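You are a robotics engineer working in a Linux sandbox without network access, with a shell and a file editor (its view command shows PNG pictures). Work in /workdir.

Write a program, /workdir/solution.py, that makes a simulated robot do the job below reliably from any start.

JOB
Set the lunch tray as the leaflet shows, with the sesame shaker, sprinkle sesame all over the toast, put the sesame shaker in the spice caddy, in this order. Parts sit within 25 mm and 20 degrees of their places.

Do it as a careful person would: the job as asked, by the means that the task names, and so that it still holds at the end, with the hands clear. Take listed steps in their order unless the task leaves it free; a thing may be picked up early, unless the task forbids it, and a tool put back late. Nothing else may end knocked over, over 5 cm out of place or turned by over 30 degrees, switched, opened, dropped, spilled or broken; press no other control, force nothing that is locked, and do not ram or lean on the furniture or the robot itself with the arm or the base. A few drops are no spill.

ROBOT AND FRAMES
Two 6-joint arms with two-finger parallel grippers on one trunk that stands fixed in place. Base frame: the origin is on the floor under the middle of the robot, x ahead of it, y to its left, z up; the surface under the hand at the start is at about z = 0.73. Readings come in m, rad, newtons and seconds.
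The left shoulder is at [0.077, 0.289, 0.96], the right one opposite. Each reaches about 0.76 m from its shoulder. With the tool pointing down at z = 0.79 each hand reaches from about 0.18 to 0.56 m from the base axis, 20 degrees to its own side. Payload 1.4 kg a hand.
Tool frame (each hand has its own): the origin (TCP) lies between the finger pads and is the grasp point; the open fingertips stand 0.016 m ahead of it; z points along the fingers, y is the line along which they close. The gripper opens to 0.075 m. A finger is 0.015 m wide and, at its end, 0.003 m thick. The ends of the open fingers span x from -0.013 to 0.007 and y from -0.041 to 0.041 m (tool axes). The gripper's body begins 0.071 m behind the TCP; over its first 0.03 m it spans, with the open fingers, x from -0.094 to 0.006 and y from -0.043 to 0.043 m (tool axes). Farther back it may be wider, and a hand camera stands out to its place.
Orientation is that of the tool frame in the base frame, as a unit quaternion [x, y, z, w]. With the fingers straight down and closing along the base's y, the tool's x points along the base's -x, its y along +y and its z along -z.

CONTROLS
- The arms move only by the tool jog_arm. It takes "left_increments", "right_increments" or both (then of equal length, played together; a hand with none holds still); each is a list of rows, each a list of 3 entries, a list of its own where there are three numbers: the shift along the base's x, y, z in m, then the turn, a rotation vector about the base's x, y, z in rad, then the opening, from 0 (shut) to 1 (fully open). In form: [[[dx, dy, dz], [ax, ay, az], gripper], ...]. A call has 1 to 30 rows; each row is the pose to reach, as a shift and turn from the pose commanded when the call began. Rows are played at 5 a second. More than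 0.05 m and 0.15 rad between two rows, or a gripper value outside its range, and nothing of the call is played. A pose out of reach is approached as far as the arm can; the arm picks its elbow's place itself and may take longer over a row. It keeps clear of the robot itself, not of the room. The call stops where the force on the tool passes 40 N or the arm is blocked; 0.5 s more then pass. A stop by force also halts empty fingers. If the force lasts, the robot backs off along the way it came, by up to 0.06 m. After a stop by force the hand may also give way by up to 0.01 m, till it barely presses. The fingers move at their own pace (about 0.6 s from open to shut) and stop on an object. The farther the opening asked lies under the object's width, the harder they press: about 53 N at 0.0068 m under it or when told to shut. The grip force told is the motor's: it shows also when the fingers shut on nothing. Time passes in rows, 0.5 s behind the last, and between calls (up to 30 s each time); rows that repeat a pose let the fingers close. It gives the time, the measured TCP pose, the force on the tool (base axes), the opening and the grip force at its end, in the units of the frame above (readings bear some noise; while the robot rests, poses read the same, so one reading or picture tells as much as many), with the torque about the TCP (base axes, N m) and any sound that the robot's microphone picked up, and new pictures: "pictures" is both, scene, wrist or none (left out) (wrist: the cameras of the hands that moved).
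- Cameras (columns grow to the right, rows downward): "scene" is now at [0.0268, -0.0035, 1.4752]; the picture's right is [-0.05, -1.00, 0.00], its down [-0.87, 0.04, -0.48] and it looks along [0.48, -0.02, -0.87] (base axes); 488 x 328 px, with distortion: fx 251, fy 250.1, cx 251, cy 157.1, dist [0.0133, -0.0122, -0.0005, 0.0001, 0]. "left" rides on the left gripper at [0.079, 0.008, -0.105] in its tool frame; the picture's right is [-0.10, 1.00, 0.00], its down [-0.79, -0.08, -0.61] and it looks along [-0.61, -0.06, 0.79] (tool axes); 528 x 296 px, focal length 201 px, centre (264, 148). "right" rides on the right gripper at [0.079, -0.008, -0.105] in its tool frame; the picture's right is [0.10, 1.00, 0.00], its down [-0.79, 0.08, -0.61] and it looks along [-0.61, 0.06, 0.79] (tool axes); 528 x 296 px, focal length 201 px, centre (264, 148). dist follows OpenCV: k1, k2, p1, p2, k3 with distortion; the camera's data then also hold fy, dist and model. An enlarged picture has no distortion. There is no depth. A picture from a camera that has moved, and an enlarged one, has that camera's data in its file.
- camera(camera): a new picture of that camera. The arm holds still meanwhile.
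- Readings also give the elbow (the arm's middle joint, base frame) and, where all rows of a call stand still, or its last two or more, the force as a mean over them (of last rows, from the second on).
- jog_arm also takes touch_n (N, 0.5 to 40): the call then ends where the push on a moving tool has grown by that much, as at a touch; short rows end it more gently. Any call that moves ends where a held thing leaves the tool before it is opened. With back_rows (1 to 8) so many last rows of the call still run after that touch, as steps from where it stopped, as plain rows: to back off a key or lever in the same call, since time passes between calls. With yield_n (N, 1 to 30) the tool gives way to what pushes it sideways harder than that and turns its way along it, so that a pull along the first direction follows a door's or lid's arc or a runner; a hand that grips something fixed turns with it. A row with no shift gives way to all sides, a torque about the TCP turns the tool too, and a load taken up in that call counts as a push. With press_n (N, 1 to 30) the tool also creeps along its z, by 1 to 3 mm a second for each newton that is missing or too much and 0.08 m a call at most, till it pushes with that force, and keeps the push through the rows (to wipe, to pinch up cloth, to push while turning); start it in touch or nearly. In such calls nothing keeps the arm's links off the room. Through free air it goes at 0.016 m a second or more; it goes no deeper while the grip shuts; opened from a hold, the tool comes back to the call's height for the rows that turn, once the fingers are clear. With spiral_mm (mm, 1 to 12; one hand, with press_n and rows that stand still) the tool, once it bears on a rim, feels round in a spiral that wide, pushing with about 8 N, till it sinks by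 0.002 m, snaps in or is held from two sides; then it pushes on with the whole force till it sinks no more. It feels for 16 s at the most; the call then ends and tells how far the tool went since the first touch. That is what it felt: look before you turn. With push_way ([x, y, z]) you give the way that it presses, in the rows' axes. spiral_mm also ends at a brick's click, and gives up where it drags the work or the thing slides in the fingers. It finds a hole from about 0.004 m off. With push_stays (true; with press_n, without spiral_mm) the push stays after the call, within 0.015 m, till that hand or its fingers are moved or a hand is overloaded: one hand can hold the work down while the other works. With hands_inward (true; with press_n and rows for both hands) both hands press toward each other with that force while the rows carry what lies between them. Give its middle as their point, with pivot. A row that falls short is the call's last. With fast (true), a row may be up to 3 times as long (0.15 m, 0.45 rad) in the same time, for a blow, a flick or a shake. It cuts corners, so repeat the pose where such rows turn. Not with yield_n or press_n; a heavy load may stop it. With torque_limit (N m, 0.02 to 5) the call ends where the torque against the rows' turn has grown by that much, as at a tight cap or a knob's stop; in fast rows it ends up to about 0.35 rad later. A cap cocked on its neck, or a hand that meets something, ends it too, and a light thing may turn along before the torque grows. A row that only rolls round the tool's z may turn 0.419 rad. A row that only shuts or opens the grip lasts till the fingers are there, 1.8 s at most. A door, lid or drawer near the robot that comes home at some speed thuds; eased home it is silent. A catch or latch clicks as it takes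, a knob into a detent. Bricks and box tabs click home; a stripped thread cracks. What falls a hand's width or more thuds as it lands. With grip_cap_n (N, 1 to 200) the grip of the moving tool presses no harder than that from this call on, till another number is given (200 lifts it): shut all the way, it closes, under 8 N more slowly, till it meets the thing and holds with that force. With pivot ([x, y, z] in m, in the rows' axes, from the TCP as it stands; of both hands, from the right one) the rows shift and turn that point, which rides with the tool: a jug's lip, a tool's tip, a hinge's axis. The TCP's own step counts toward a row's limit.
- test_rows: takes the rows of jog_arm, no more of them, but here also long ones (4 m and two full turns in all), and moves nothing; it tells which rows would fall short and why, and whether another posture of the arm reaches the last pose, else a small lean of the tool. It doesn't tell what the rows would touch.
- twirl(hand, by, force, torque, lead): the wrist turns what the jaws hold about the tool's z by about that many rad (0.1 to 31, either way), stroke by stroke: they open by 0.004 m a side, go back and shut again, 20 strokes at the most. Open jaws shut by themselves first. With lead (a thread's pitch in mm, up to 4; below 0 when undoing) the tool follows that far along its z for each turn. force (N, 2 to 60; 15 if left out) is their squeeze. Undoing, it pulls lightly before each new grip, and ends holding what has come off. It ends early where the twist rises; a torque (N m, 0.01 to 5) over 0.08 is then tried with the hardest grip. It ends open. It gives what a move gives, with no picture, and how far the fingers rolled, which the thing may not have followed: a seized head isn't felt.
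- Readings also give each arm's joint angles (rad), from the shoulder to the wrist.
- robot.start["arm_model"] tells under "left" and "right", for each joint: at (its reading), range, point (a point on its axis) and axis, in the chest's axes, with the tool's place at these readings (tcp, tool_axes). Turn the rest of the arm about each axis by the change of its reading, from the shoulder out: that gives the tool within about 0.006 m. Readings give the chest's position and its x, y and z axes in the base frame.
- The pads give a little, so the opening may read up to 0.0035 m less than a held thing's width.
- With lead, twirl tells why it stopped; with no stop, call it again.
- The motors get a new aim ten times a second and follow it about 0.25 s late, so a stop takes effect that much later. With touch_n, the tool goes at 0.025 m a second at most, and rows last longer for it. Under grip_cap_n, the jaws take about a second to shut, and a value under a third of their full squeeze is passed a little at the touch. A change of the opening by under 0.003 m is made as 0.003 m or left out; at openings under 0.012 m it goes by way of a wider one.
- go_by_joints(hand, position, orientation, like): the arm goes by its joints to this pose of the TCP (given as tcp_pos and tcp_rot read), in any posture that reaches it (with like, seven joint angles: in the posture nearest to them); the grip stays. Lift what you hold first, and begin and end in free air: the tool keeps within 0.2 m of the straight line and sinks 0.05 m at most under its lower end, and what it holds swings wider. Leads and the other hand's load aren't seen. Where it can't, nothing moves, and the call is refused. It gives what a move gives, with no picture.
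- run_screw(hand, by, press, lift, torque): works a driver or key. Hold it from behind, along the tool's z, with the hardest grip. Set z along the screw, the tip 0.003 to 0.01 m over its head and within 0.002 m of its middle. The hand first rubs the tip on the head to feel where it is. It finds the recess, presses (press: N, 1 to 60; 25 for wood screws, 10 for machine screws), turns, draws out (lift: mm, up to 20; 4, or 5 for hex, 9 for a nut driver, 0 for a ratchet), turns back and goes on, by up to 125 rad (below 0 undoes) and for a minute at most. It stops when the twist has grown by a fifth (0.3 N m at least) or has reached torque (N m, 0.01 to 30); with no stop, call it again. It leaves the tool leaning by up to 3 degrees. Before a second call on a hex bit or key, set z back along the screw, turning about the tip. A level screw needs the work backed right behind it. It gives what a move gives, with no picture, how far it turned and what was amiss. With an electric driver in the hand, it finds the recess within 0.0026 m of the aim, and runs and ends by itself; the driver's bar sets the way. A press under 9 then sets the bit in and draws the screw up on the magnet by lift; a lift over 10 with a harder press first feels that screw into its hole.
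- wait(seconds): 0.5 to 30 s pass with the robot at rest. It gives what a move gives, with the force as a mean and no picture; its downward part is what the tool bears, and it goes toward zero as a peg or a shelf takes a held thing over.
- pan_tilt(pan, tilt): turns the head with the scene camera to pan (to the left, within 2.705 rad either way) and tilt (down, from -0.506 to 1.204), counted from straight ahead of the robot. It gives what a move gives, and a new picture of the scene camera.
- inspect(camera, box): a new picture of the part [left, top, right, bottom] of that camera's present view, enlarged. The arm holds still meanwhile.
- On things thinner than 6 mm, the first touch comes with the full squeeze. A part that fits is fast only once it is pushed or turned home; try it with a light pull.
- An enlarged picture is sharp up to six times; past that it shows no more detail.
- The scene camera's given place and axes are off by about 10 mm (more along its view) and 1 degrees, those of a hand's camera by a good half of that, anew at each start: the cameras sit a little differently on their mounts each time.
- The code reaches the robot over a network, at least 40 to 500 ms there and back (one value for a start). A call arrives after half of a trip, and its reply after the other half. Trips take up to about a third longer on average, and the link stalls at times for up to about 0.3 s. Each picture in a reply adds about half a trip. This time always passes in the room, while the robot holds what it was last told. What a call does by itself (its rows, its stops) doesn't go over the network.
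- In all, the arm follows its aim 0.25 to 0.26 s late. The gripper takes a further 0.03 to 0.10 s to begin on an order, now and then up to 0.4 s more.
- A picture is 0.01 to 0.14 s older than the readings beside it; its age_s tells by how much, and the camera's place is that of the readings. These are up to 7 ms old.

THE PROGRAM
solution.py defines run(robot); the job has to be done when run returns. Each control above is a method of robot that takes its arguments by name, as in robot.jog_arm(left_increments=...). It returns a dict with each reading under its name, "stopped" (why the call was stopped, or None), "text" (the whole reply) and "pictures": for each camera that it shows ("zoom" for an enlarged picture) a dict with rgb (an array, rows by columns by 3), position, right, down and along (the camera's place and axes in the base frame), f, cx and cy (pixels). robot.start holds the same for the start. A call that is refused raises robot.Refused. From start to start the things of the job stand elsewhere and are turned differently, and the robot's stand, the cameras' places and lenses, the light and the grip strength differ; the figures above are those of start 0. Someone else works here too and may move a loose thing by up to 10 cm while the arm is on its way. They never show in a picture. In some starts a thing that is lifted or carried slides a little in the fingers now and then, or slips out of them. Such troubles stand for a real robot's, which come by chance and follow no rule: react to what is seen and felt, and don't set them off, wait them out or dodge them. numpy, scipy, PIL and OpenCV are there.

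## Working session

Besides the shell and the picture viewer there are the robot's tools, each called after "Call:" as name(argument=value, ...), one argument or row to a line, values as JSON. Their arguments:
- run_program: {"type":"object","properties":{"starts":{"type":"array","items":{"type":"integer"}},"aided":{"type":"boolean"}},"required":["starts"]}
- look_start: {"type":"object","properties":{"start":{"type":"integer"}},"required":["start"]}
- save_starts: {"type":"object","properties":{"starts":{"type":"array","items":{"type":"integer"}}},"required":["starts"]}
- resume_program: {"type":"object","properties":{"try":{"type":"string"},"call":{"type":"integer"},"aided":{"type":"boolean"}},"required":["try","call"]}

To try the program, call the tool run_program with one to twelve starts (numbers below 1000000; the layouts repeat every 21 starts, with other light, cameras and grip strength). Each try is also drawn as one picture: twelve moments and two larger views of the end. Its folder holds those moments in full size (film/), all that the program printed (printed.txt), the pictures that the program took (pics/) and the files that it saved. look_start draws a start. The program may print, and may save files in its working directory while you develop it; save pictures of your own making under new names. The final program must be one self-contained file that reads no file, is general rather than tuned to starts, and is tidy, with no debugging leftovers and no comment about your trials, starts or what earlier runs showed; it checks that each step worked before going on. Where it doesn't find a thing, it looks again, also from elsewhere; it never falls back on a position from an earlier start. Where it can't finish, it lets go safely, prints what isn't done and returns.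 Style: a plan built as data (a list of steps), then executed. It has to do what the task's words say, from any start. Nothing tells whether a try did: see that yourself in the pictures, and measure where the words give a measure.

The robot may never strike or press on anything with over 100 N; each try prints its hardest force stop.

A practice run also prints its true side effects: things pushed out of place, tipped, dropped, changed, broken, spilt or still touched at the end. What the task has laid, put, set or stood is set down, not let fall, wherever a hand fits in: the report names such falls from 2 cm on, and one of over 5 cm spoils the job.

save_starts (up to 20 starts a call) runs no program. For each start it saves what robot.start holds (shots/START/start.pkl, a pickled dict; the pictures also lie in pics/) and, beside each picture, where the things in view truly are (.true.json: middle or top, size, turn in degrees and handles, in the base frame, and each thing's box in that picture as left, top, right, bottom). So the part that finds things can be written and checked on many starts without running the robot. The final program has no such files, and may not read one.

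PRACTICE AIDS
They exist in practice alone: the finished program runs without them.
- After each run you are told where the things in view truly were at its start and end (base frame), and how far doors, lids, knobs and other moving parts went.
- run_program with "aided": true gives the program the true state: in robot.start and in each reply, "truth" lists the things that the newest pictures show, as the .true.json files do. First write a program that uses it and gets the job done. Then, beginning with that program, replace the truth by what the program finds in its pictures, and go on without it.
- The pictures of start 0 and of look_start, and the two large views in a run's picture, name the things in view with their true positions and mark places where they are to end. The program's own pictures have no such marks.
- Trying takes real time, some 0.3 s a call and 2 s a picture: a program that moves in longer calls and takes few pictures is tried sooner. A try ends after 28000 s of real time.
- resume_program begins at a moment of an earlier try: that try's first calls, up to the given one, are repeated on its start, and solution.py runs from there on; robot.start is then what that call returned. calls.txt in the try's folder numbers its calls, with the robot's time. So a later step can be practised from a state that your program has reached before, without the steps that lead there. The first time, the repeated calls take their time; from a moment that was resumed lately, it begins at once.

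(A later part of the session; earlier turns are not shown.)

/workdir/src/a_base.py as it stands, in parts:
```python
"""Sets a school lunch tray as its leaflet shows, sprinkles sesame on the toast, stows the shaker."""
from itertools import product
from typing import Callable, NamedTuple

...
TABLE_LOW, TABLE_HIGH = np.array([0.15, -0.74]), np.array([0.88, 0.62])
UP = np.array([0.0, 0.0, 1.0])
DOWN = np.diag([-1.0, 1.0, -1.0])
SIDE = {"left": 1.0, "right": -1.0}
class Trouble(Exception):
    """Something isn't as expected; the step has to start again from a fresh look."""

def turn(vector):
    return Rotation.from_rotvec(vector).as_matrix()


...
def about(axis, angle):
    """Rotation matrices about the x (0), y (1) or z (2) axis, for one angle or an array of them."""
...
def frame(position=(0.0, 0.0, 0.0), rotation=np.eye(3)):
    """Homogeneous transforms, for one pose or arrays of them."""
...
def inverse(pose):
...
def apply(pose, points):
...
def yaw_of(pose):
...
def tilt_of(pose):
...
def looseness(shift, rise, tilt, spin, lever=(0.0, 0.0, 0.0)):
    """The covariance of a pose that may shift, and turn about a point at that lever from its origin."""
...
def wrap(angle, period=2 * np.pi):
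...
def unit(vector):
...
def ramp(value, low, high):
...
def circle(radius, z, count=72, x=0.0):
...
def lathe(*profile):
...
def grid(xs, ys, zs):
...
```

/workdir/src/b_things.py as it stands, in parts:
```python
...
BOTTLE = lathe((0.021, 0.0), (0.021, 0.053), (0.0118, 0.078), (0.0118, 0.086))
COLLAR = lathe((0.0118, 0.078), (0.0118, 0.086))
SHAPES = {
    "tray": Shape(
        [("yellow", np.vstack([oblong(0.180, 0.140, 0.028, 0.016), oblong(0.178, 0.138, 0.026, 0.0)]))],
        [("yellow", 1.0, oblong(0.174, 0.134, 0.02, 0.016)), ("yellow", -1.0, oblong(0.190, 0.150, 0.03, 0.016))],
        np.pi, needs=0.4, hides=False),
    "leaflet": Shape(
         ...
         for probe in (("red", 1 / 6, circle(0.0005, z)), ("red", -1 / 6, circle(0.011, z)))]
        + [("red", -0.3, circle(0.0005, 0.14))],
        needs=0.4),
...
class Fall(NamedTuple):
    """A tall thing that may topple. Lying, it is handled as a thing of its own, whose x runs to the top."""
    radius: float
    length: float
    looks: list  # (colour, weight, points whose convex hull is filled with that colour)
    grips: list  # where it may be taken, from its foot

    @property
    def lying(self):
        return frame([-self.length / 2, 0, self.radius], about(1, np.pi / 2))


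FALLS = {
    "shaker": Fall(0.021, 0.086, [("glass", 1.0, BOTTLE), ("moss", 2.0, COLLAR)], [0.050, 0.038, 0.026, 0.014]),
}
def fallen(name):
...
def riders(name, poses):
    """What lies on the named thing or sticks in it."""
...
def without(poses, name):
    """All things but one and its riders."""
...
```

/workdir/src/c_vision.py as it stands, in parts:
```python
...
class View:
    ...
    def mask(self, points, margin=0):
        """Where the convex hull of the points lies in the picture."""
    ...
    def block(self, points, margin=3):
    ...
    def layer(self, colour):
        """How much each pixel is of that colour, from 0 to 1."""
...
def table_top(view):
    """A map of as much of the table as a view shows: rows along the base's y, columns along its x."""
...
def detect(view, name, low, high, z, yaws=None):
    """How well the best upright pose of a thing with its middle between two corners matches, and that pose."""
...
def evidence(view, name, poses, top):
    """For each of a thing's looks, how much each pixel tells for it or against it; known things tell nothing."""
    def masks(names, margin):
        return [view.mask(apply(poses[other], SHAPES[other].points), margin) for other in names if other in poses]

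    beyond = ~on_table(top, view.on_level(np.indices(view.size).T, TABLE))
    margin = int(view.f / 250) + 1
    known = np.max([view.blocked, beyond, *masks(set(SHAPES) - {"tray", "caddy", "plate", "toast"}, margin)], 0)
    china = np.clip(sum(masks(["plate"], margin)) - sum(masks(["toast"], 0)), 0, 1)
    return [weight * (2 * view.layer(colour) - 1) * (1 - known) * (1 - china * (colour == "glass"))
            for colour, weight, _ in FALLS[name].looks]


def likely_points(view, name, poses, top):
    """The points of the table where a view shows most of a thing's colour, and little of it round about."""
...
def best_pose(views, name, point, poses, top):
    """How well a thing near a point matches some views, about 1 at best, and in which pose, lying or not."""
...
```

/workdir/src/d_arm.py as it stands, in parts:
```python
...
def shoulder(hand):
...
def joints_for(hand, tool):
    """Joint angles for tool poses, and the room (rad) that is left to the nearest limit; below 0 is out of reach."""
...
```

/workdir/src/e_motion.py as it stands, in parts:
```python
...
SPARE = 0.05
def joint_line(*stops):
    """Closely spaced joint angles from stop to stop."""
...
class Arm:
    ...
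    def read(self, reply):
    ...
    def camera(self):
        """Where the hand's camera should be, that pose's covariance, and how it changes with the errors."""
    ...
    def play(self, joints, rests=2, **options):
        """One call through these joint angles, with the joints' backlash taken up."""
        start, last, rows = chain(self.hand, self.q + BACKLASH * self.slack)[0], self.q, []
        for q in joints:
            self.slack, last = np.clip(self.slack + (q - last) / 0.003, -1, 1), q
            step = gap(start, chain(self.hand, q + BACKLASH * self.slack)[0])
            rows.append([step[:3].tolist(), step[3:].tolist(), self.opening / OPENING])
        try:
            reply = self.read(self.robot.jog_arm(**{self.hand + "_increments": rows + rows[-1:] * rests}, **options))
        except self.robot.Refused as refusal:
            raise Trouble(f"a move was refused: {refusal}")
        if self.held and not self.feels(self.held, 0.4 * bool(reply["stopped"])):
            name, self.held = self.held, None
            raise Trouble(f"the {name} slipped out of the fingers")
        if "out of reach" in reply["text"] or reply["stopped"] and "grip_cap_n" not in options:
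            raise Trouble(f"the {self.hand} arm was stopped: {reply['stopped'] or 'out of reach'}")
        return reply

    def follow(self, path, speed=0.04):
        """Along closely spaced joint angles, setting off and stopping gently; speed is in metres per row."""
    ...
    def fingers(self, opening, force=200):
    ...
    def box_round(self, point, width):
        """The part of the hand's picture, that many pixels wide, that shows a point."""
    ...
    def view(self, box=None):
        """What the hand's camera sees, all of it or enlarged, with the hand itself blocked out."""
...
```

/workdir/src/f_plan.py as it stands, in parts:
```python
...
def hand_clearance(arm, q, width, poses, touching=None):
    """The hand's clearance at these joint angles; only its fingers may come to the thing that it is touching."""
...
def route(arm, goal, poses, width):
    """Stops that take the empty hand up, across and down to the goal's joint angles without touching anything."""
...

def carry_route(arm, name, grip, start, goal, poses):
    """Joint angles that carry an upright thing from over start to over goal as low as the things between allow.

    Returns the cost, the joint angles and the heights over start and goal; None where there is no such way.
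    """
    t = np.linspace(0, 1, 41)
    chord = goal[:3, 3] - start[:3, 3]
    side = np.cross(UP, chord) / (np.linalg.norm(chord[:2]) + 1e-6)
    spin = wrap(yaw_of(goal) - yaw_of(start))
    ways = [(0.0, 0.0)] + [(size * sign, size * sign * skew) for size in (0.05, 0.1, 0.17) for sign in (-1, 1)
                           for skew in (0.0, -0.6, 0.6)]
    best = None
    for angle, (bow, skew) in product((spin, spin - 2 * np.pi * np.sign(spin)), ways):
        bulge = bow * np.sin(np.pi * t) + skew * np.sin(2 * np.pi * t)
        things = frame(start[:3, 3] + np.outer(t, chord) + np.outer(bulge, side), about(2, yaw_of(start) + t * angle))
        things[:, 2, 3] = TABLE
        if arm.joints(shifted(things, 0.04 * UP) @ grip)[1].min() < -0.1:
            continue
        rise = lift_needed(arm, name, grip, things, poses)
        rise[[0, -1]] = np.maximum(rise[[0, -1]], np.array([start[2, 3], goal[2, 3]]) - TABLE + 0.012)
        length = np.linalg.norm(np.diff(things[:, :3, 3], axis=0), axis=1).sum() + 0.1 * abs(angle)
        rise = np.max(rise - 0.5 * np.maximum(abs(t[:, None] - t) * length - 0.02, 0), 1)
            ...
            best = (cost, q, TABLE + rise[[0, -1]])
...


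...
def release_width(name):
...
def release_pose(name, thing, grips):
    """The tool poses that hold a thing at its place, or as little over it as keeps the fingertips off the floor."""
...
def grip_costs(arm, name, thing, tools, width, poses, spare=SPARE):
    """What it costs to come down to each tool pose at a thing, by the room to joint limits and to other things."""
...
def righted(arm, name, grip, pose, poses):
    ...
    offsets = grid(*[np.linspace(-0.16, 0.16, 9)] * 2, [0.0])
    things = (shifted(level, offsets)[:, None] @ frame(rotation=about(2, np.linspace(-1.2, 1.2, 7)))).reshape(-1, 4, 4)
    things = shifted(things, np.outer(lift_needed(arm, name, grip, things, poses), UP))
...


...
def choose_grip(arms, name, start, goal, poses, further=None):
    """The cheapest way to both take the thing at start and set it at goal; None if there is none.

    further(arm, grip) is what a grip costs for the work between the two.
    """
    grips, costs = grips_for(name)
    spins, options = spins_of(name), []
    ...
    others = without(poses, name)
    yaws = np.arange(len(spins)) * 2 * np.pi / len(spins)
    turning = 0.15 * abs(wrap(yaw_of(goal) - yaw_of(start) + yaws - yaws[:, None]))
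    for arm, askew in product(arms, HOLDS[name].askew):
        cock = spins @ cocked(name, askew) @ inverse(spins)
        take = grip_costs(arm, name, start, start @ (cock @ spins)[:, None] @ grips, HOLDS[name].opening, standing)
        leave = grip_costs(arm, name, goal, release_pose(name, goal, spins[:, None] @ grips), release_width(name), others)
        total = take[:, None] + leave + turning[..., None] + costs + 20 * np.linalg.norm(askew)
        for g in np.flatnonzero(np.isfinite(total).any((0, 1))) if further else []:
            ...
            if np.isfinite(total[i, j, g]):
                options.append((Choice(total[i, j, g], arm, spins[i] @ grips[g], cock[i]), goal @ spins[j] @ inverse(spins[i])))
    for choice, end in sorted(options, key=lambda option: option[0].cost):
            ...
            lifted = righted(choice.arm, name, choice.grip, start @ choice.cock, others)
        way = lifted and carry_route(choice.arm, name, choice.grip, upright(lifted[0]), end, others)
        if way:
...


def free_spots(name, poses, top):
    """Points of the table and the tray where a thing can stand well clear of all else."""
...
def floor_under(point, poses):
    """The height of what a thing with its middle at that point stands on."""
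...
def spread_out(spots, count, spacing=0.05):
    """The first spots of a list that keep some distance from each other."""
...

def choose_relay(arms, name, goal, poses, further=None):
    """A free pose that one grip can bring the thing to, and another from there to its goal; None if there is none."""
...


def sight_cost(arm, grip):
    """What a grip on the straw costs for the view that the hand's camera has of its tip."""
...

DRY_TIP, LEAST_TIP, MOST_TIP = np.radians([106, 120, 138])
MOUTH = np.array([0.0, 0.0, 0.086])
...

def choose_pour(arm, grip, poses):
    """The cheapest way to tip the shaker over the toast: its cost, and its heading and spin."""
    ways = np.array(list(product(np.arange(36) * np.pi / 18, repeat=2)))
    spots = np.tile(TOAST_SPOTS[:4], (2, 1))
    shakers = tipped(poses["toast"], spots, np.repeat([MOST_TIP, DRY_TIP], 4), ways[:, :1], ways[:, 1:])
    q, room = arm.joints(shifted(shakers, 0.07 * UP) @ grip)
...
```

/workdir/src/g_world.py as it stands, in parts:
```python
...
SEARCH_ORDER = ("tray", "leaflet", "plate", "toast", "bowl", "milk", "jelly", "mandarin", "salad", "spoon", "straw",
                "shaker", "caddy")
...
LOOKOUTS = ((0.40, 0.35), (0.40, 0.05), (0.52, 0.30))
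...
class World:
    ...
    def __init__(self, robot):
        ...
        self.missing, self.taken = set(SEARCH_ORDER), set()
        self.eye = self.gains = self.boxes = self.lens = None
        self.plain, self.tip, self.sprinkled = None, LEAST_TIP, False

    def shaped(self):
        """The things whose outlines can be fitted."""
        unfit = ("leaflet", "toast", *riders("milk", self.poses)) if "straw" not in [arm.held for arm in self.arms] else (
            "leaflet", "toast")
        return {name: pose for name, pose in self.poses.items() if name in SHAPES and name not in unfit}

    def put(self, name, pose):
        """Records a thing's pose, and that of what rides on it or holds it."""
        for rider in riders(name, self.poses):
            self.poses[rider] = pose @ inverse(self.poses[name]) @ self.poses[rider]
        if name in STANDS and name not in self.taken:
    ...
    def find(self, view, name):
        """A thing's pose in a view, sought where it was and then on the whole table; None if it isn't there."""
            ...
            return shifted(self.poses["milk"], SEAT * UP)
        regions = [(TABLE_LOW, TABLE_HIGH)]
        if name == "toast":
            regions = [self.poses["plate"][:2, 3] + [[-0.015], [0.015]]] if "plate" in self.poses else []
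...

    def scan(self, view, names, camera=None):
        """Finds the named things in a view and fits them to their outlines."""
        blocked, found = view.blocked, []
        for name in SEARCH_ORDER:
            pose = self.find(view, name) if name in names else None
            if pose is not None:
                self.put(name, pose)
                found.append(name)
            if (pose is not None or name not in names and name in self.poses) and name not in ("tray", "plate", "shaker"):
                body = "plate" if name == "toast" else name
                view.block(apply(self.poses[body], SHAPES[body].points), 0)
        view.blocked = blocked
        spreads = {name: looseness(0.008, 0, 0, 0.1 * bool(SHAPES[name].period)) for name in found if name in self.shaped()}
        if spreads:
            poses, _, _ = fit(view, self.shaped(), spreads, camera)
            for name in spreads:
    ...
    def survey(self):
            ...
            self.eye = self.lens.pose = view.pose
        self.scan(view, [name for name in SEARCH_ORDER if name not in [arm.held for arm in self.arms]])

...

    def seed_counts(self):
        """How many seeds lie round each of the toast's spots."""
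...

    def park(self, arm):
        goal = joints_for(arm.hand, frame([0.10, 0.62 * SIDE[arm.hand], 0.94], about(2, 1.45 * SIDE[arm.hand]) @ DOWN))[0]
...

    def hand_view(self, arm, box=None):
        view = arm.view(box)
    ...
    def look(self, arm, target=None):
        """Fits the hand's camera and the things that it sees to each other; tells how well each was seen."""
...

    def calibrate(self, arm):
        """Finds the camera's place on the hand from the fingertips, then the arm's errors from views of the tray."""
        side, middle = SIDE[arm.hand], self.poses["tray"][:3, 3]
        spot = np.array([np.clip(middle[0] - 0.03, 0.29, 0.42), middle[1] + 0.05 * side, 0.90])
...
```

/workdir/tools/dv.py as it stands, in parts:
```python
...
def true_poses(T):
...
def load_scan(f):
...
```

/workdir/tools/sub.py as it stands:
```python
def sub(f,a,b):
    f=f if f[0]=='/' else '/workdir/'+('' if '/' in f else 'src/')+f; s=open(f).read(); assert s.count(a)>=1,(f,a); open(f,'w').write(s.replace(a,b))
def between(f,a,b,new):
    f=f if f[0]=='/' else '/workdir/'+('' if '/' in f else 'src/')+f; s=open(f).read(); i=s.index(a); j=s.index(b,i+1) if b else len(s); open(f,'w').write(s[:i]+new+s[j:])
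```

View /tmp/a.png

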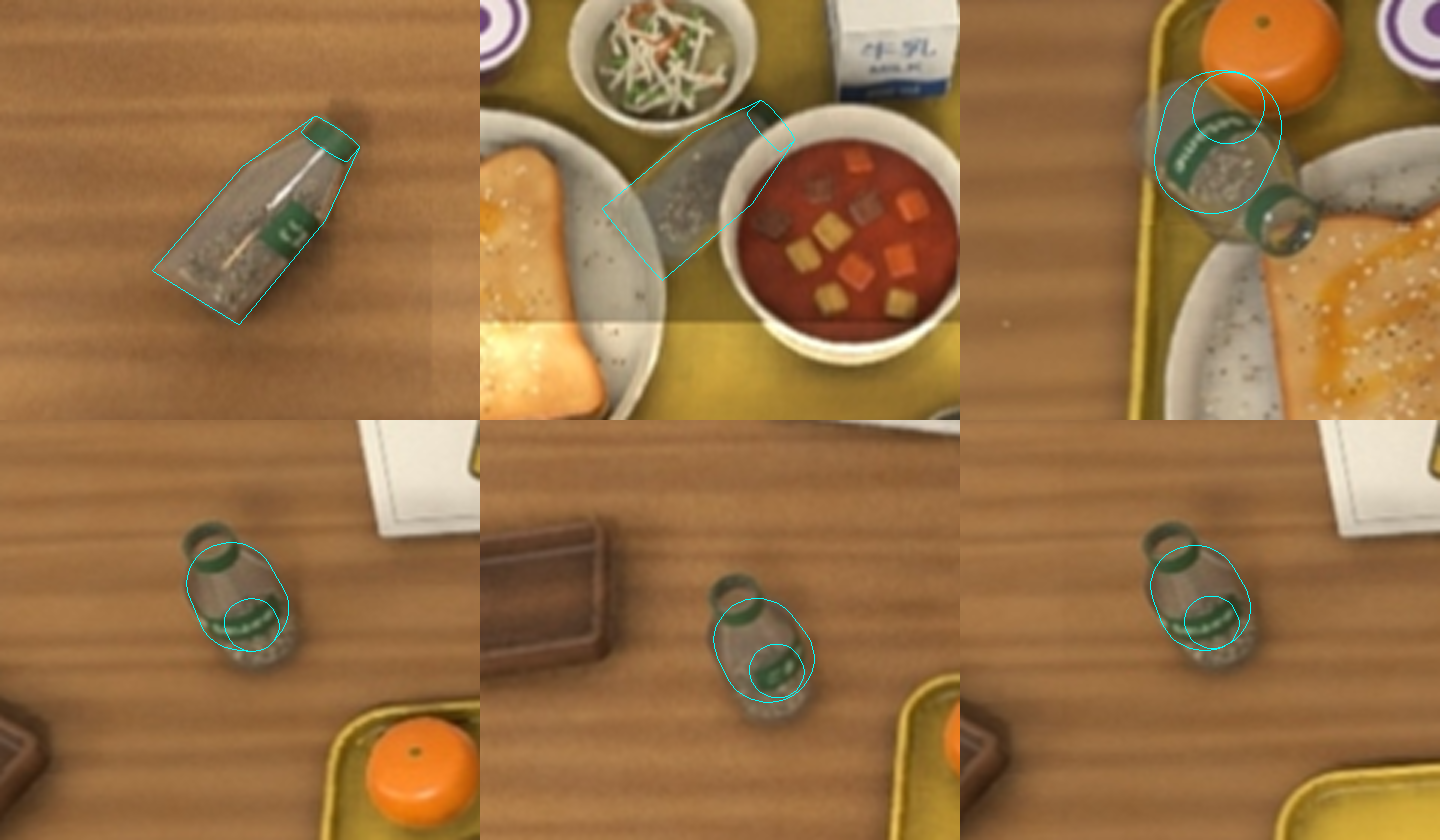

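```bash
cd /workdir; cat > /tmp/ed.py <<'E'
exec(open('/workdir/tools/sub.py').read())
sub('c_vision.py','''    return [weight * (2 * view.layer(colour) - 1) * (1 - known) * (1 - china * (colour == "glass"))
            for colour, weight, _ in FALLS[name].looks]''','''    return [np.interp(view.layer(colour), (0, 1), weights) * (1 - known) * (1 - china * (colour == "glass"))
            for colour, weights, _ in FALLS[name].looks]''')
sub('b_things.py','''[("glass", 1.0, BOTTLE), ("moss", 2.0, COLLAR)]''','''[("glass", (-0.7, 1.0), BOTTLE), ("moss", (-0.2, 1.5), COLLAR)]''')
sub('b_things.py','''(colour, weight, points whose convex hull is filled with that colour)''','''(colour, what a pixel counts without and with it, points whose convex hull shows it)''')
E
python3 /tmp/ed.py; python3 /tmp/ly.py
```

```text
045_start8/s408 [1.27, 0.04, -0.0] [0.339 0.387 0.751] tilt 90 [0.342, 0.4, 0.751] 90 3.6s
045_start5/s607 [0.43, -0.0, 0.01] [0.351 0.001 0.776] tilt 48 [0.344, -0.003, 0.759] 111 3.3s
040_start1/s456 [0.57, 0.36, -0.37] [0.412 0.155 0.779] tilt 21 [0.389, 0.157, 0.774] 64 2.6s
045_start5/s379 [0.78, -0.0, 0.02] [0.541 0.273 0.776] tilt 7 [0.518, 0.268, 0.773] 0 3.5s
045_start8/s363 [0.65, 0.01, -0.02] [0.511 0.2   0.776] tilt 7 [0.521, 0.218, 0.773] 0 3.3s
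045_start5/s010 [0.78, 0.04, 0.02] [0.54  0.273 0.776] tilt 8 [0.518, 0.268, 0.773] 0 2.9s
```

View /tmp/a.png

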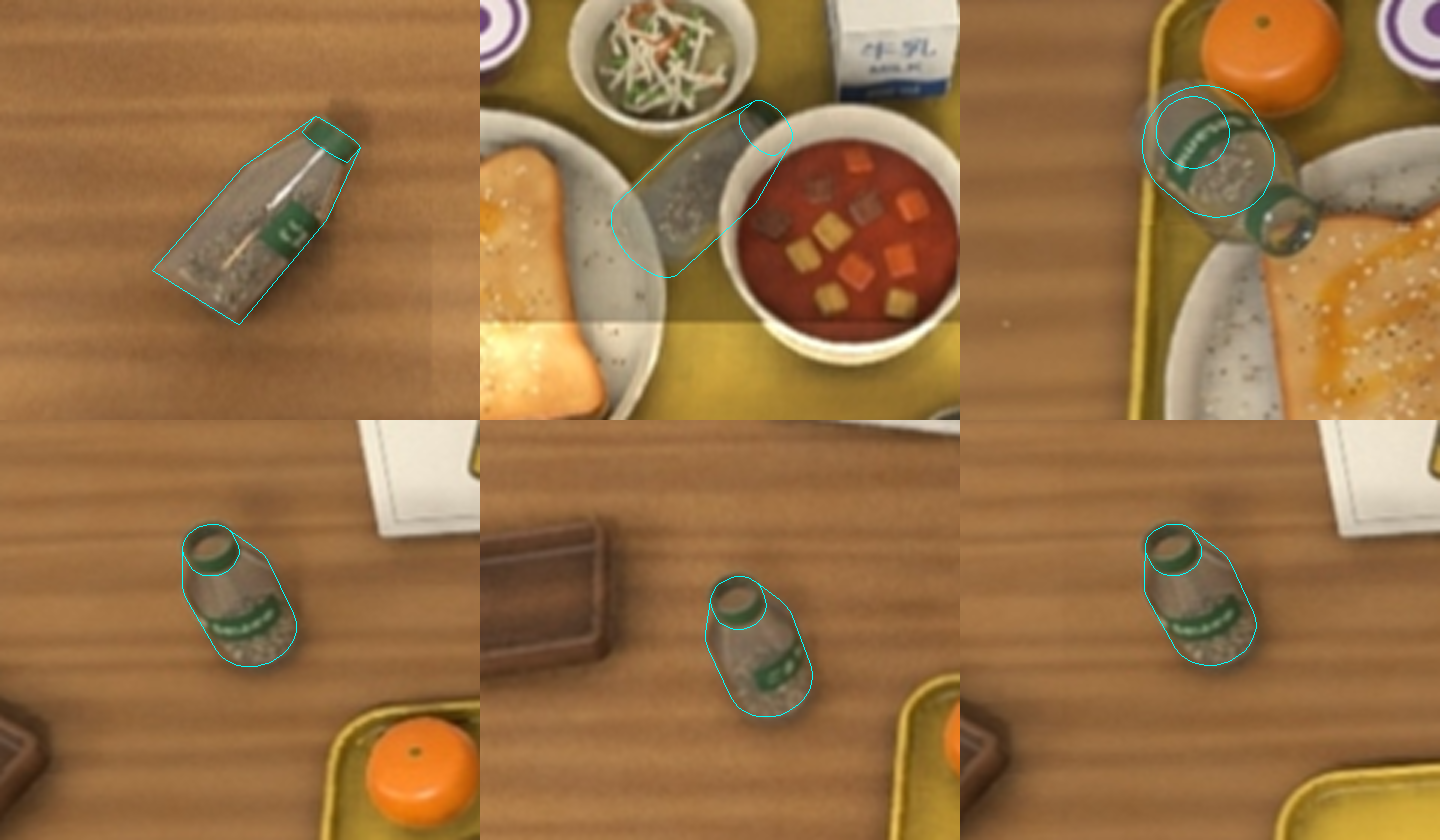

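```bash
cd /workdir; cat > /tmp/st.py <<'E'
exec(open('/workdir/tools/dv.py').read())
def variants():
    base=[probe for z in np.linspace(0.04, 0.12, 6) for probe in (("red", 1 / 6, circle(0.0005, z)), ("red", -1 / 6, circle(0.011, z)))]
    yield base+[("red", -0.3, circle(0.0005, 0.14))]
    b2=[probe for z in (0.04,0.06,0.08,0.1,0.114,0.122) for probe in (("red", 1 / 6, circle(0.0005, z)), ("red", -1 / 6, circle(0.011, z)))]
    yield b2+[("red", -0.2, circle(0.0005, z)) for z in (0.131,0.138)]
    yield b2+[("red", -0.2, circle(0.0005, z)) for z in (0.133,0.140,0.018)]
for r in sorted(glob.glob('runs/04[05]_start*')):
  for f in sorted(glob.glob(r+'/s*.pkl'))[:3:2]:
    v,d=load_scan(f); T=true_poses(d['truth']); P=d['poses']
    ks=[k for k in ('milk','bowl','salad','jelly','mandarin') if k in T]
    A=np.array([T[k][:2,3] for k in ks]); B=np.array([P[k][:2,3] for k in ks]); w=1/(np.linalg.norm(A-T['straw'][:2,3],axis=1)**2); true=T['straw'][:2,3]+w@(B-A)/w.sum()
    s=''
    for pr in variants():
        SHAPES['straw'].probes=pr; sc,p=detect(v,'straw',true-0.05+0.001,true+0.05,TABLE+0.005); s+=' | %.2f %s'%(sc,((p[:2,3]-true)*1000).round())
    print(f[5:],s)
E
python3 /tmp/st.py
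```

```text
040_start1/s009.pkl  | 0.85 [1. 1.] | 0.85 [1. 1.] | 0.85 [1. 1.]
040_start1/s095.pkl  | 0.85 [1. 1.] | 0.86 [1. 1.] | 0.86 [1. 1.]
040_start2/s010.pkl  | 0.83 [-2.  1.] | 0.84 [-2.  1.] | 0.84 [-4.  1.]
040_start2/s091.pkl  | 0.83 [-2.  1.] | 0.83 [-2.  1.] | 0.84 [-4.  1.]
040_start3/s009.pkl  | 0.86 [-2.  1.] | 0.85 [1. 1.] | 0.86 [-2.  1.]
040_start3/s093.pkl  | 0.86 [-2.  1.] | 0.86 [-2.  1.] | 0.87 [-2.  1.]
040_start4/s010.pkl  | 0.85 [-4.  1.] | 0.85 [-2.  1.] | 0.85 [-2.  1.]
040_start4/s097.pkl  | 0.85 [-4.  1.] | 0.85 [-2.  1.] | 0.85 [-2.  1.]
045_start0/s009.pkl  | 0.85 [-2.  1.] | 0.85 [-2.  1.] | 0.85 [-2.  1.]
045_start0/s095.pkl  | 0.85 [-2.  1.] | 0.85 [-2.  1.] | 0.85 [-2.  1.]
045_start10/s010.pkl  | 0.86 [-2. -2.] | 0.87 [-2. -2.] | 0.87 [-2. -2.]
045_start10/s080.pkl  | 0.86 [-2. -2.] | 0.87 [-2. -2.] | 0.87 [-2. -2.]
045_start5/s010.pkl  | 0.85 [ 1. -2.] | 0.87 [ 1. -2.] | 0.87 [ 1. -2.]
045_start5/s101.pkl  | 0.86 [ 1. -2.] | 0.86 [ 1. -2.] | 0.86 [ 1. -2.]
045_start6/s009.pkl  | 0.86 [-2.  1.] | 0.87 [ 3. -2.] | 0.87 [ 3. -2.]
045_start6/s086.pkl  | 0.86 [-2.  1.] | 0.87 [ 3. -2.] | 0.87 [ 3. -2.]
045_start7/s009.pkl  | 0.83 [-4.  4.] | 0.84 [ 1. -2.] | 0.84 [1. 1.]
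045_start7/s091.pkl  | 0.84 [1. 1.] | 0.85 [1. 1.] | 0.85 [1. 1.]
045_start8/s010.pkl  | 0.83 [ 1. -4.] | 0.84 [ 1. -4.] | 0.84 [ 1. -4.]
045_start8/s102.pkl  | 0.83 [ 1. -4.] | 0.84 [ 1. -4.] | 0.84 [ 1. -4.]
```

```bash
cd /workdir; cat > /tmp/st.py <<'E'
exec(open('/workdir/tools/dv.py').read())
for r in sorted(glob.glob('runs/04[05]_start*')):
  s=''
  for f in sorted(glob.glob(r+'/s*.pkl'))[:6]:
    d=pickle.load(open(f,'rb')); T=true_poses(d['truth']); P=d['poses']
    if T['straw'][2,3]<0.7345 or np.linalg.norm(T['straw'][:2,3]-T['milk'][:2,3])<0.02: continue
    ks=[k for k in ('milk','bowl','salad','jelly','mandarin') if k in T]
    A=np.array([T[k][:2,3] for k in ks]); B=np.array([P[k][:2,3] for k in ks]); w=1/(np.linalg.norm(A-T['straw'][:2,3],axis=1)**2); true=T['straw'][:2,3]+w@(B-A)/w.sum()
    s+=' %s%s'%(f[-7:-4],((P['straw'][:2,3]-true)*1000).round())
  print(r[5:],s)
E
python3 /tmp/st.py; sed -n '60,70p' runs/045_start5/log.txt | cut -c1-260
```

```text
040_start1  009[-2.  2.] 047[-2.  2.] 095[0. 1.] 126[-3.  2.] 161[-3.  1.]
040_start2  010[-4.  2.] 061[-8.  4.] 091[-4.  1.] 110[-5.  2.]
040_start3  009[-0.  1.] 049[-0.  1.] 093[-0.  1.] 129[-1.  1.] 157[ 1. -0.]
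040_start4  010[-6.  2.] 057[-6.  2.] 097[-5.  2.] 131[-6.  2.] 161[-5.  3.]
045_start0  009[-1.  0.] 052[-1.  0.] 095[-1.  0.] 143[-1.  0.] 173[-1.  0.]
045_start10  010[-1. -1.] 057[-1. -1.] 080[-0. -1.] 115[-1. -1.] 157[-1. -1.] 191[-2. -1.]
045_start5  010[-16.   2.] 051[-17.   2.] 101[-4. -0.] 139[-4. -0.] 170[-17.   2.] 182[-17.   2.]
045_start6  009[-2.  1.] 055[-3.  1.] 086[-3.  1.] 121[-2.  1.] 170[-3.  1.] 207[-2.  1.]
045_start7  009[-3.  2.] 060[-2.  2.] 091[-1.  1.] 126[-3.  3.] 155[-2.  2.]
045_start8  010[-2. -2.] 057[-2. -2.] 102[-3. -1.] 125[-3. -2.] 155[-3. -1.] 185[-6. -0.]
[159]   reach err [-2.5 -1.6 -0.9 -6.4  6.8  1.8] F [-2.6 -1.  -1.4]
[161]   fingers 0.065 width 0.0644 grip 0.0 F [0.4 0.4 0.8]
[170] scan missing  tra0.75 lea0.99 pla0.87 toa0.60 bow0.74 mil0.80 jel0.73 man0.86 sal0.97 spo1.00 str0.70 sha0.64 cad0.74
[170] TAKE straw right tilt 12 at [  0.1  -0.1 112.1] cock [0.0, 0.0, 0.0] cost 0.6 cpu 16
[173] TROUBLE the straw isn't where it was
[173] look r straw d [0 0 0 0 0 0] tra 0.46/24 bow 0.54/13 mil 0.69/26 man 1.00/26 sal 0.38/16 str 0.00/16 sha 0.62/16 cad 0.57/21 | straw pos [502.3 -70.1 735. ] tilt 0.0 TRUE [0.5, -0.074, 0.797] z0 0.735 tilt 0 yaw -80.0
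[182] scan missing  tra0.75 lea0.99 pla0.86 toa0.61 bow0.74 mil0.79 jel0.73 man0.88 sal0.97 spo1.00 str0.71 sha0.64 cad0.73
[182] TAKE straw right tilt 12 at [  0.1  -0.1 112.1] cock [0.0, 0.0, 0.0] cost 0.6 cpu 18
[186] look r straw d [ 0 -1  0 -3  1 -1] tra 0.58/24 bow 0.57/14 mil 0.71/31 man 1.00/27 sal 0.50/16 str 0.56/16 sha 0.69/16 cad 0.57/21 | straw pos [511.8 -65.3 735. ] tilt 0.0 TRUE [0.5, -0.074, 0.797] z0 0.735 tilt 0 yaw -80.0
[190] look r straw d [ 0  0  0 -2  1  0] tra 0.56/25 bow 0.69/13 mil 0.60/35 man 1.00/27 sal 0.50/18 str 0.69/16 sha 0.69/16 cad 0.30/20 | straw pos [514.9 -69.4 735. ] tilt 0.0 TRUE [0.5, -0.074, 0.797] z0 0.735 tilt 0 yaw -80.0
[193]   reach err [-0.1 -1.  -3.1 -2.1  2.  -1.6] F [-2.3 -2.1 -1.4]
```

```bash
cd /workdir; cat > /tmp/ed.py <<'E'
exec(open('/workdir/tools/sub.py').read())
sub('b_things.py','''        [probe for z in np.linspace(0.04, 0.12, 6)
''','''        [probe for z in (0.036, 0.046, 0.07, 0.09, 0.112, 0.121)
''')
sub('b_things.py','''        + [("red", -0.3, circle(0.0005, 0.14))],''','''        + [("red", -0.2, circle(0.0005, z)) for z in (0.012, 0.022, 0.132, 0.14)],''')
E
python3 /tmp/ed.py; cat > /tmp/st.py <<'E'
exec(open('/workdir/tools/dv.py').read())
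for r in sorted(glob.glob('runs/04[05]_start*')):
  s=''
  for f in sorted(glob.glob(r+'/s*.pkl'))[:5]:
    v,d=load_scan(f); T=true_poses(d['truth']); P=d['poses']
    if T['straw'][2,3]<0.7345 or np.linalg.norm(T['straw'][:2,3]-T['milk'][:2,3])<0.02: continue
    ks=[k for k in ('milk','bowl','salad','jelly','mandarin') if k in T]
    A=np.array([T[k][:2,3] for k in ks]); B=np.array([P[k][:2,3] for k in ks]); w=1/(np.linalg.norm(A-T['straw'][:2,3],axis=1)**2); true=T['straw'][:2,3]+w@(B-A)/w.sum()
    for k in ('leaflet','bowl','milk','jelly','mandarin','salad','spoon'): v.block(apply(P[k],SHAPES[k].points),0)
    sc,p=detect(v,'straw',true-0.05+0.001,true+0.05,TABLE+0.005); s+=' | %.2f %s'%(sc,((p[:2,3]-true)*1000).round())
  print(r[5:],s)
E
python3 /tmp/st.py
```

```text
040_start1  | 0.86 [1. 1.] | 0.86 [1. 1.] | 0.86 [1. 1.] | 0.86 [-2.  1.] | 0.86 [-2.  1.]
040_start2  | 0.84 [-2.  1.] | 0.84 [-4.  1.] | 0.84 [-2.  1.] | 0.84 [-2.  1.]
040_start3  | 0.86 [-2.  1.] | 0.86 [-2.  1.] | 0.86 [-2.  1.] | 0.86 [-2.  1.] | 0.86 [ 3. -2.]
040_start4  | 0.85 [-4.  1.] | 0.85 [-4.  1.] | 0.85 [-4.  1.] | 0.85 [-4.  1.] | 0.84 [-2.  1.]
045_start0  | 0.85 [-2.  1.] | 0.85 [-2.  1.] | 0.85 [-2.  1.] | 0.85 [-2.  1.] | 0.85 [-2.  1.]
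045_start10  | 0.58 [-27.   4.] | 0.58 [-4. -2.] | 0.58 [-27.   3.] | 0.58 [-27.   6.] | 0.58 [-27.   3.]
045_start5  | 0.56 [ 4. -2.] | 0.57 [ 4. -2.] | 0.57 [ 4. -2.] | 0.57 [-19.   1.] | 0.56 [-16.   1.]
045_start6  | 0.70 [-2.  1.] | 0.70 [-2.  1.] | 0.71 [-2.  1.] | 0.71 [-2.  1.] | 0.85 [-2.  1.]
045_start7  | 0.85 [1. 1.] | 0.85 [1. 1.] | 0.85 [1. 1.] | 0.86 [1. 1.] | 0.86 [1. 1.]
045_start8  | 0.84 [ 1. -4.] | 0.84 [ 1. -4.] | 0.84 [ 1. -4.] | 0.84 [ 1. -4.] | 0.84 [ 1. -4.]
```

```bash
cd /workdir; cat > /tmp/st.py <<'E'
exec(open('/workdir/tools/dv.py').read())
for r in sorted(glob.glob('runs/04[05]_start*')):
  s=''
  for f in sorted(glob.glob(r+'/s*.pkl'))[:9:2]:
    v,d=load_scan(f); P=d['poses']
    sc,p=detect(v,'straw',TABLE_LOW,TABLE_HIGH,TABLE+0.005); e=(p[:2,3]-P['straw'][:2,3])*1000
    v.block(apply(P['straw'],lathe((0.02,0),(0.02,0.14))),0)
    sc2,p=detect(v,'straw',TABLE_LOW,TABLE_HIGH,TABLE+0.005)
    s+=' | %.2f %s %.2f'%(sc,e.round(),sc2)
  print(r[5:],s)
E
python3 /tmp/st.py
```

```text
040_start1  | 0.86 [ 1. -1.] 0.49 | 0.87 [-1.  1.] 0.49 | 0.87 [ 1. -0.] 0.53 | 0.62 [ 2. -0.] 0.53 | 0.62 [ 2. -0.] 0.48
040_start2  | 0.84 [ 4. -1.] 0.35 | 0.84 [ 1. -1.] 0.46 | 0.58 [5. 2.] 0.40 | 0.84 [ 4. -1.] 0.42 | 0.59 [ 26. -13.] 0.47
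040_start3  | 0.85 [-0.  1.] 0.43 | 0.86 [-0.  1.] 0.50 | 0.86 [-3.  1.] 0.52 | 0.52 [28. 66.] 0.52 | 0.52 [28. 66.] 0.52
040_start4  | 0.85 [ 4. -2.] 0.41 | 0.85 [ 4. -2.] 0.38 | 0.84 [ 6. -2.] 0.37 | 0.61 [ 2. -2.] 0.40 | 0.06 [ 30. 288.] 0.06
045_start0  | 0.85 [-1.  1.] 0.35 | 0.85 [-1.  1.] 0.46 | 0.85 [ 1. -1.] 0.44 | 0.60 [29. -7.] 0.42 | 0.61 [29. -7.] 0.42
045_start10  | 0.87 [-2. -0.] 0.42 | 0.87 [-2. -0.] 0.49 | 0.87 [-2. -0.] 0.40 | 0.60 [26. -4.] 0.43 | 0.61 [ 6. -2.] 0.41
045_start5  | 0.88 [18. -2.] 0.47 | 0.88 [ 5. -1.] 0.45 | 0.88 [18. -2.] 0.46 | 0.46 [-143.   -3.] 0.46 | 0.46 [-142.   -3.] 0.46
045_start6  | 0.87 [ 2. -1.] 0.41 | 0.87 [ 3. -1.] 0.31 | 0.87 [ 2. -1.] 0.32 | 0.54 [72. -6.] 0.40 | 0.55 [72. -5.] 0.40
045_start7  | 0.84 [ 3. -3.] 0.49 | 0.85 [2. 0.] 0.42 | 0.85 [ 2. -2.] 0.43 | 0.51 [24. -6.] 0.42 | 0.48 [24. -6.] 0.44
045_start8  | 0.84 [ 5. -3.] 0.41 | 0.84 [ 6. -4.] 0.46 | 0.84 [ 6. -3.] 0.43 | 0.53 [ 2. -1.] 0.43 | 0.52 [ 2. -1.] 0.43
```

```bash
cd /workdir; cat > /tmp/st.py <<'E'
exec(open('/workdir/tools/dv.py').read())
for r in sorted(glob.glob('runs/04[05]_start*')):
  s=''
  for f in sorted(glob.glob(r+'/s*.pkl'))[:3:2]:
   for n in ('straw','shaker'):
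    v,d=load_scan(f); P=d['poses']
    for k in ('plate','bowl','milk','jelly','mandarin','salad','spoon')+(('straw',) if n=='shaker' else ()): v.block(apply(P[k],SHAPES[k].points),0)
    sc,p=detect(v,n,TABLE_LOW,TABLE_HIGH,TABLE+0.005*(n=='straw')); e=(p[:2,3]-P[n][:2,3])*1000
    v.block(apply(P[n],lathe((0.025,0),(0.025,0.14))),0)
    sc2,p=detect(v,n,TABLE_LOW,TABLE_HIGH,TABLE+0.005*(n=='straw'))
    s+=' | %.2f %s %.2f'%(sc,e.round(),sc2)
  print(r[5:],s)
E
python3 /tmp/st.py
```

```text
040_start1  | 0.86 [ 1. -1.] 0.20 | 0.61 [0. 1.] 0.11 | 0.87 [-1.  1.] 0.21 | 0.61 [0. 1.] 0.11
040_start2  | 0.84 [ 4. -1.] 0.19 | 0.60 [ 1. -0.] 0.10 | 0.84 [ 1. -1.] 0.19 | 0.62 [ 1. -0.] 0.10
040_start3  | 0.85 [-0.  1.] 0.19 | 0.66 [0. 0.] 0.18 | 0.86 [-0.  1.] 0.19 | 0.68 [0. 0.] 0.19
040_start4  | 0.85 [ 4. -2.] 0.20 | 0.56 [-0. -1.] 0.11 | 0.85 [ 4. -2.] 0.19 | 0.55 [-0. -1.] 0.12
045_start0  | 0.85 [-1.  1.] 0.20 | 0.65 [-1.  0.] 0.19 | 0.85 [-1.  1.] 0.21 | 0.67 [-1.  0.] 0.16
045_start10  | 0.87 [-2. -0.] 0.22 | 0.64 [-2.  0.] 0.13 | 0.87 [-2. -0.] 0.23 | 0.63 [-2.  0.] 0.10
045_start5  | 0.88 [18. -2.] 0.17 | 0.53 [-2. -2.] 0.15 | 0.88 [ 5. -1.] 0.16 | 0.56 [-2. -2.] 0.15
045_start6  | 0.70 [ 4. -1.] 0.20 | 0.55 [-1.  1.] 0.26 | 0.71 [ 5. -1.] 0.20 | 0.57 [-1.  1.] 0.27
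045_start7  | 0.84 [ 3. -3.] 0.16 | 0.50 [-1.  0.] 0.08 | 0.85 [2. 0.] 0.16 | 0.50 [-1.  0.] 0.09
045_start8  | 0.84 [ 5. -3.] 0.13 | 0.54 [-0.  1.] 0.10 | 0.84 [ 6. -4.] 0.17 | 0.53 [-0.  1.] 0.09
```

```bash
cd /workdir; for d in runs/04[05]_start* runs/03[6-9]_start*; do grep "scan missing" $d/log.txt | grep tra0 | tail -1 | grep -oE "sha[0-9.-]+"; done | tr '\n' ' '; cat > /tmp/ed.py <<'E'
exec(open('/workdir/tools/sub.py').read())
sub('a_base.py','''def turn(vector):''','''class Slip(Trouble):
    """The thing that is named has left the fingers."""

    def __str__(self):
        return f"the {self.args[0]} slipped out of the fingers"


def turn(vector):''')
sub('e_motion.py','''raise Trouble(f"the {name} slipped out of the fingers")''','raise Slip(name)')
sub('g_world.py','''        self.eye = self.gains = self.boxes = self.lens = None
        self.plain, self.tip, self.sprinkled = None, LEAST_TIP, False
''','''        self.eye = self.gains = self.boxes = self.lens = self.plain = None
        self.top, self.sprinkled = 0.0, False

    def held(self):
        return [arm.held for arm in self.arms if arm.held]
''')
between('g_world.py','    def shaped(self):','    def put(self','''    def shaped(self):
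        """The things whose outlines can be fitted."""
        unfit = ["leaflet", "toast"] + [name for name in riders("milk", self.poses) if name not in self.held()]
        return {name: pose for name, pose in self.poses.items() if name in SHAPES and name not in unfit}

    def forget(self, name):
        self.missing |= {name} & set(SEARCH_ORDER)
        self.poses = without(self.poses, name)

''')
sub('g_world.py','''        regions = [(TABLE_LOW, TABLE_HIGH)]
''','''        if name in self.lost():
            return None
        regions = [(TABLE_LOW, TABLE_HIGH)]
''')
between('g_world.py','    def scan(self','        spreads = {name: looseness(0.008','''    def scan(self, view, names, camera=None):
        """Finds the named things in a view, each where no other has been found, and fits them to their outlines."""
        blocked, covers, found = view.blocked, {}, []
        for name in SEARCH_ORDER:
            view.blocked = np.max([blocked, *[cover for other, cover in covers.items()
                                              if other != "leaflet" or name not in FALLS]], 0)
            pose = self.find(view, name) if name in names else None
            if pose is not None:
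                self.put(name, pose)
                found.append(name)
            if (pose is not None or name not in names and name in self.poses) and name not in ("tray", "plate", "shaker"):
                body = "plate" if name == "toast" else name
                covers[name] = view.mask(apply(self.poses[body], SHAPES[body].points))
        view.blocked = blocked
''')
between('g_world.py','        self.scan(view, [name for name in SEARCH_ORDER if name not in [arm','    def seed_counts','''        self.top = np.maximum(self.top, table_top(view))
        self.scan(view, [name for name in SEARCH_ORDER if name not in self.held()])
        for name in self.lost():
            self.locate(name, view)

    def lookouts(self):
        """Views of the table from elsewhere, by the cameras of the empty hands."""
        for (x, y), arm in product(LOOKOUTS, self.arms[::-1]):
            if not arm.held and "tray" in self.poses:
                self.prepare(arm)
                self.go(arm, arm.joints(frame([x, y * SIDE[arm.hand], 0.96], about(1, -0.5) @ DOWN))[0])
                self.look(arm)
                view = self.hand_view(arm)
                self.park(arm)
                yield view

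    def require(self, name):
        """Makes sure that a thing has been found, with the hands' cameras if the scene camera doesn't show it."""
        for view in self.lookouts() if name in self.missing - set(self.lost()) else []:
            self.scan(view, [name])
            if name not in self.missing:
                break
        if (name in self.missing or name not in self.poses) and fallen(name) not in self.poses:
            raise Trouble(f"the {name} isn't found")

    def lost(self):
        """The things that may have toppled since they were last in a hand."""
        return [name for name in FALLS if name in self.taken & self.missing and not {name, fallen(name)} & set(self.held())]

    def locate(self, name, scene):
        """Finds a lost thing however it lies: roughly in one view, then well with two more from a hand's camera."""
        self.forget(name)
        self.forget(fallen(name))
        middle = FALLS[name].length / 2 * UP
        for view in concatenated([scene], self.lookouts()):
            score, pose = max([best_pose([view], name, point, self.poses, self.top)
                               for point in likely_points(view, name, self.poses, self.top)], key=itemgetter(0))
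            if score > 0.15:
                break
        else:
            return
        point, views = apply(pose, middle), [view]
        arm = min(self.arms, key=lambda arm: bool(arm.held) + np.linalg.norm(point - shoulder(arm.hand)))
        self.prepare(arm)
        for _ in range(2):
            self.go(arm, vantage(arm, point, views, self.poses))
            self.look(arm)
            views.append(self.hand_view(arm, arm.box_round(point, 240)))
        self.park(arm)
        _, pose = best_pose(views, name, point, self.poses, self.top)
        if tilt_of(pose) < 0.25:
            foot = apply(pose, middle) - middle
            floor = floor_under(foot, self.poses)
            self.put(name, frame(np.r_[foot[:2], foot[2] if foot[2] > floor + 0.008 else floor]))
            self.missing.discard(name)
        else:
            self.poses[fallen(name)] = pose @ inverse(FALLS[name].lying)

''')
between('g_world.py','    def park(self','    def hand_view','''    def go(self, arm, joints):
        arm.follow(joint_line(*route(arm, joints, self.poses, arm.width)))

    def park(self, arm):
        side = SIDE[arm.hand]
        joints = joints_for(arm.hand, frame([0.10, 0.62 * side, 0.94], about(2, 1.45 * side) @ DOWN))[0]
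        if abs(joints - arm.q).max() > 0.15:
            self.go(arm, joints)

''')
sub('g_world.py','''    def calibrate(self, arm):
        """Finds the camera's place on the hand from the fingertips, then the arm's errors from views of the tray."""
''','''    def prepare(self, arm):
        """Before an arm's first use: finds its camera's place from the fingertips, and its errors from the tray."""
        if arm.calibrated:
            return
''')
sub('a_base.py','''from itertools import product
''','''from itertools import chain as concatenated
from itertools import product
from operator import itemgetter
''')
sub('f_plan.py','''def carry_route(arm''','''def vantage(arm, point, views, poses):
    """Joint angles from which the hand's camera looks down on a point, from a side that other views lack."""
    headings, tilts, rolls = grid(np.arange(12) * np.pi / 6, [0.0, 0.25, 0.5, 0.75], np.arange(8) * np.pi / 4).T
    tools = frame(point, about(2, headings) @ about(1, tilts) @ about(2, rolls) @ DOWN) @ frame([-0.02, 0.0, -0.13])
    q, room = arm.joints(tools)
    sights = unit((tools @ arm.mount)[:, :3, 3] - point)
    likeness = np.max([sights @ unit(view.pose[:3, 3] - point) for view in views], 0) + 2 * ramp(sights[:, 2], 0.85, 0.0)
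    costs = np.where((room > 2 * SPARE) & (hand_clearance(arm, q, OPENING, poses) >= 0.025), likeness, np.inf)
    if np.isinf(costs.min()):
        raise Trouble("no place to look from")
    return q[np.argmin(costs)]


def carry_route(arm''')
sub('f_plan.py','''    further(arm, grip) is what a grip costs for the work between the two.
    """
''','''    further(arm, grip) is what a grip costs for the work between the two. A goal of None only asks for lifting it.
    """
''')
sub('f_plan.py','''    yaws = np.arange(len(spins)) * 2 * np.pi / len(spins)
    turning = 0.15 * abs(wrap(yaw_of(goal) - yaw_of(start) + yaws - yaws[:, None]))
''','''    yaws, end = np.arange(len(spins)) * 2 * np.pi / len(spins), start if goal is None else goal
    turning = 0.15 * abs(wrap(yaw_of(end) - yaw_of(start) + yaws - yaws[:, None]))
''')
sub('f_plan.py','''        leave = grip_costs(arm, name, goal, release_pose(name, goal, spins[:, None] @ grips), release_width(name), others)
''','''        leave = 0.0 if goal is None else grip_costs(
            arm, name, goal, release_pose(name, goal, spins[:, None] @ grips), release_width(name), others)
''')
sub('f_plan.py','''cock[i]), goal @ spins[j] @ inverse(spins[i])))''','''cock[i]), end @ spins[j] @ inverse(spins[i])))''')
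sub('f_plan.py','''        way = lifted and carry_route(''','''        if lifted and goal is None:
            return choice
        way = lifted and carry_route(''')
between('f_plan.py','def choose_relay','def sight_cost','''def choose_relay(arms, name, goal, poses, top, further=None):
    """A free pose that one grip can bring the thing to, and another from there to its goal; None if there is none."""
    start, options = poses[name], []
    spots, near = free_spots(name, poses, top), (start if goal is None else goal)[:2, 3]
    spots = spots[np.argsort(np.linalg.norm(spots[:, :2] - (near + [0.36, -0.1]) / 2, axis=1))]
    turns = np.arange(8) * np.pi / 4 if goal is None else [0.0, 0.5, -0.5] if SHAPES[name].period else [0.0]
    for spot, turned in product(spread_out(spots, 40), turns):
        pose = frame(spot, about(2, yaw_of(start) + turned))
        second = choose_grip(arms, name, pose, goal, dict(without(poses, name), **{name: pose}), further)
        first = second and choose_grip(arms, name, start, pose, poses)
        if first:
            options.append((first.cost + second.cost, pose))
        if len(options) == 5:
            break
    return min(options, key=itemgetter(0))[1] if options else None


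def in_the_way(arms, name, poses):
    """The nearest thing that can be lifted and leaves no room to grip the named one; None if there is none."""
    others = [other for other in ("bowl", "salad", "milk", "mandarin", "jelly", "spoon") if other in without(poses, name)]
    for other in sorted(others, key=lambda other: np.linalg.norm((poses[other] - poses[name])[:2, 3]))[:3]:
        if choose_grip(arms, name, poses[name], None, without(poses, other)) and choose_grip(
                arms, other, poses[other], None, poses):
            return other
    return None


''')
sub('f_plan.py','np.linspace(-1.2, 1.2, 7)','np.linspace(-2.0, 2.0, 11)')
between('f_plan.py','DRY_TIP, LEAST_TIP','MOUTH =','''DRY_TIP, LEAST_TIP, USUAL_TIP, MOST_TIP = np.radians([106, 121, 132, 138])
''')
sub('f_plan.py','''def choose_pour(arm, grip, poses):
    """The cheapest way to tip the shaker over the toast: its cost, and its heading and spin."""''','''def choose_pour(arm, grip, poses, tip=USUAL_TIP):
    """The cheapest way to tip the shaker that far over the toast: its cost, and its heading and spin."""''')
sub('f_plan.py','np.repeat([MOST_TIP, DRY_TIP], 4)','np.repeat([tip, DRY_TIP], 4)')
E
python3 /tmp/ed.py
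```

```text
sha0.46 sha0.67 sha0.73 sha0.58 sha0.71 sha0.64 sha0.18 sha0.63 sha0.61 sha0.36 sha0.59 sha0.59 sha0.59 sha0.65 
```

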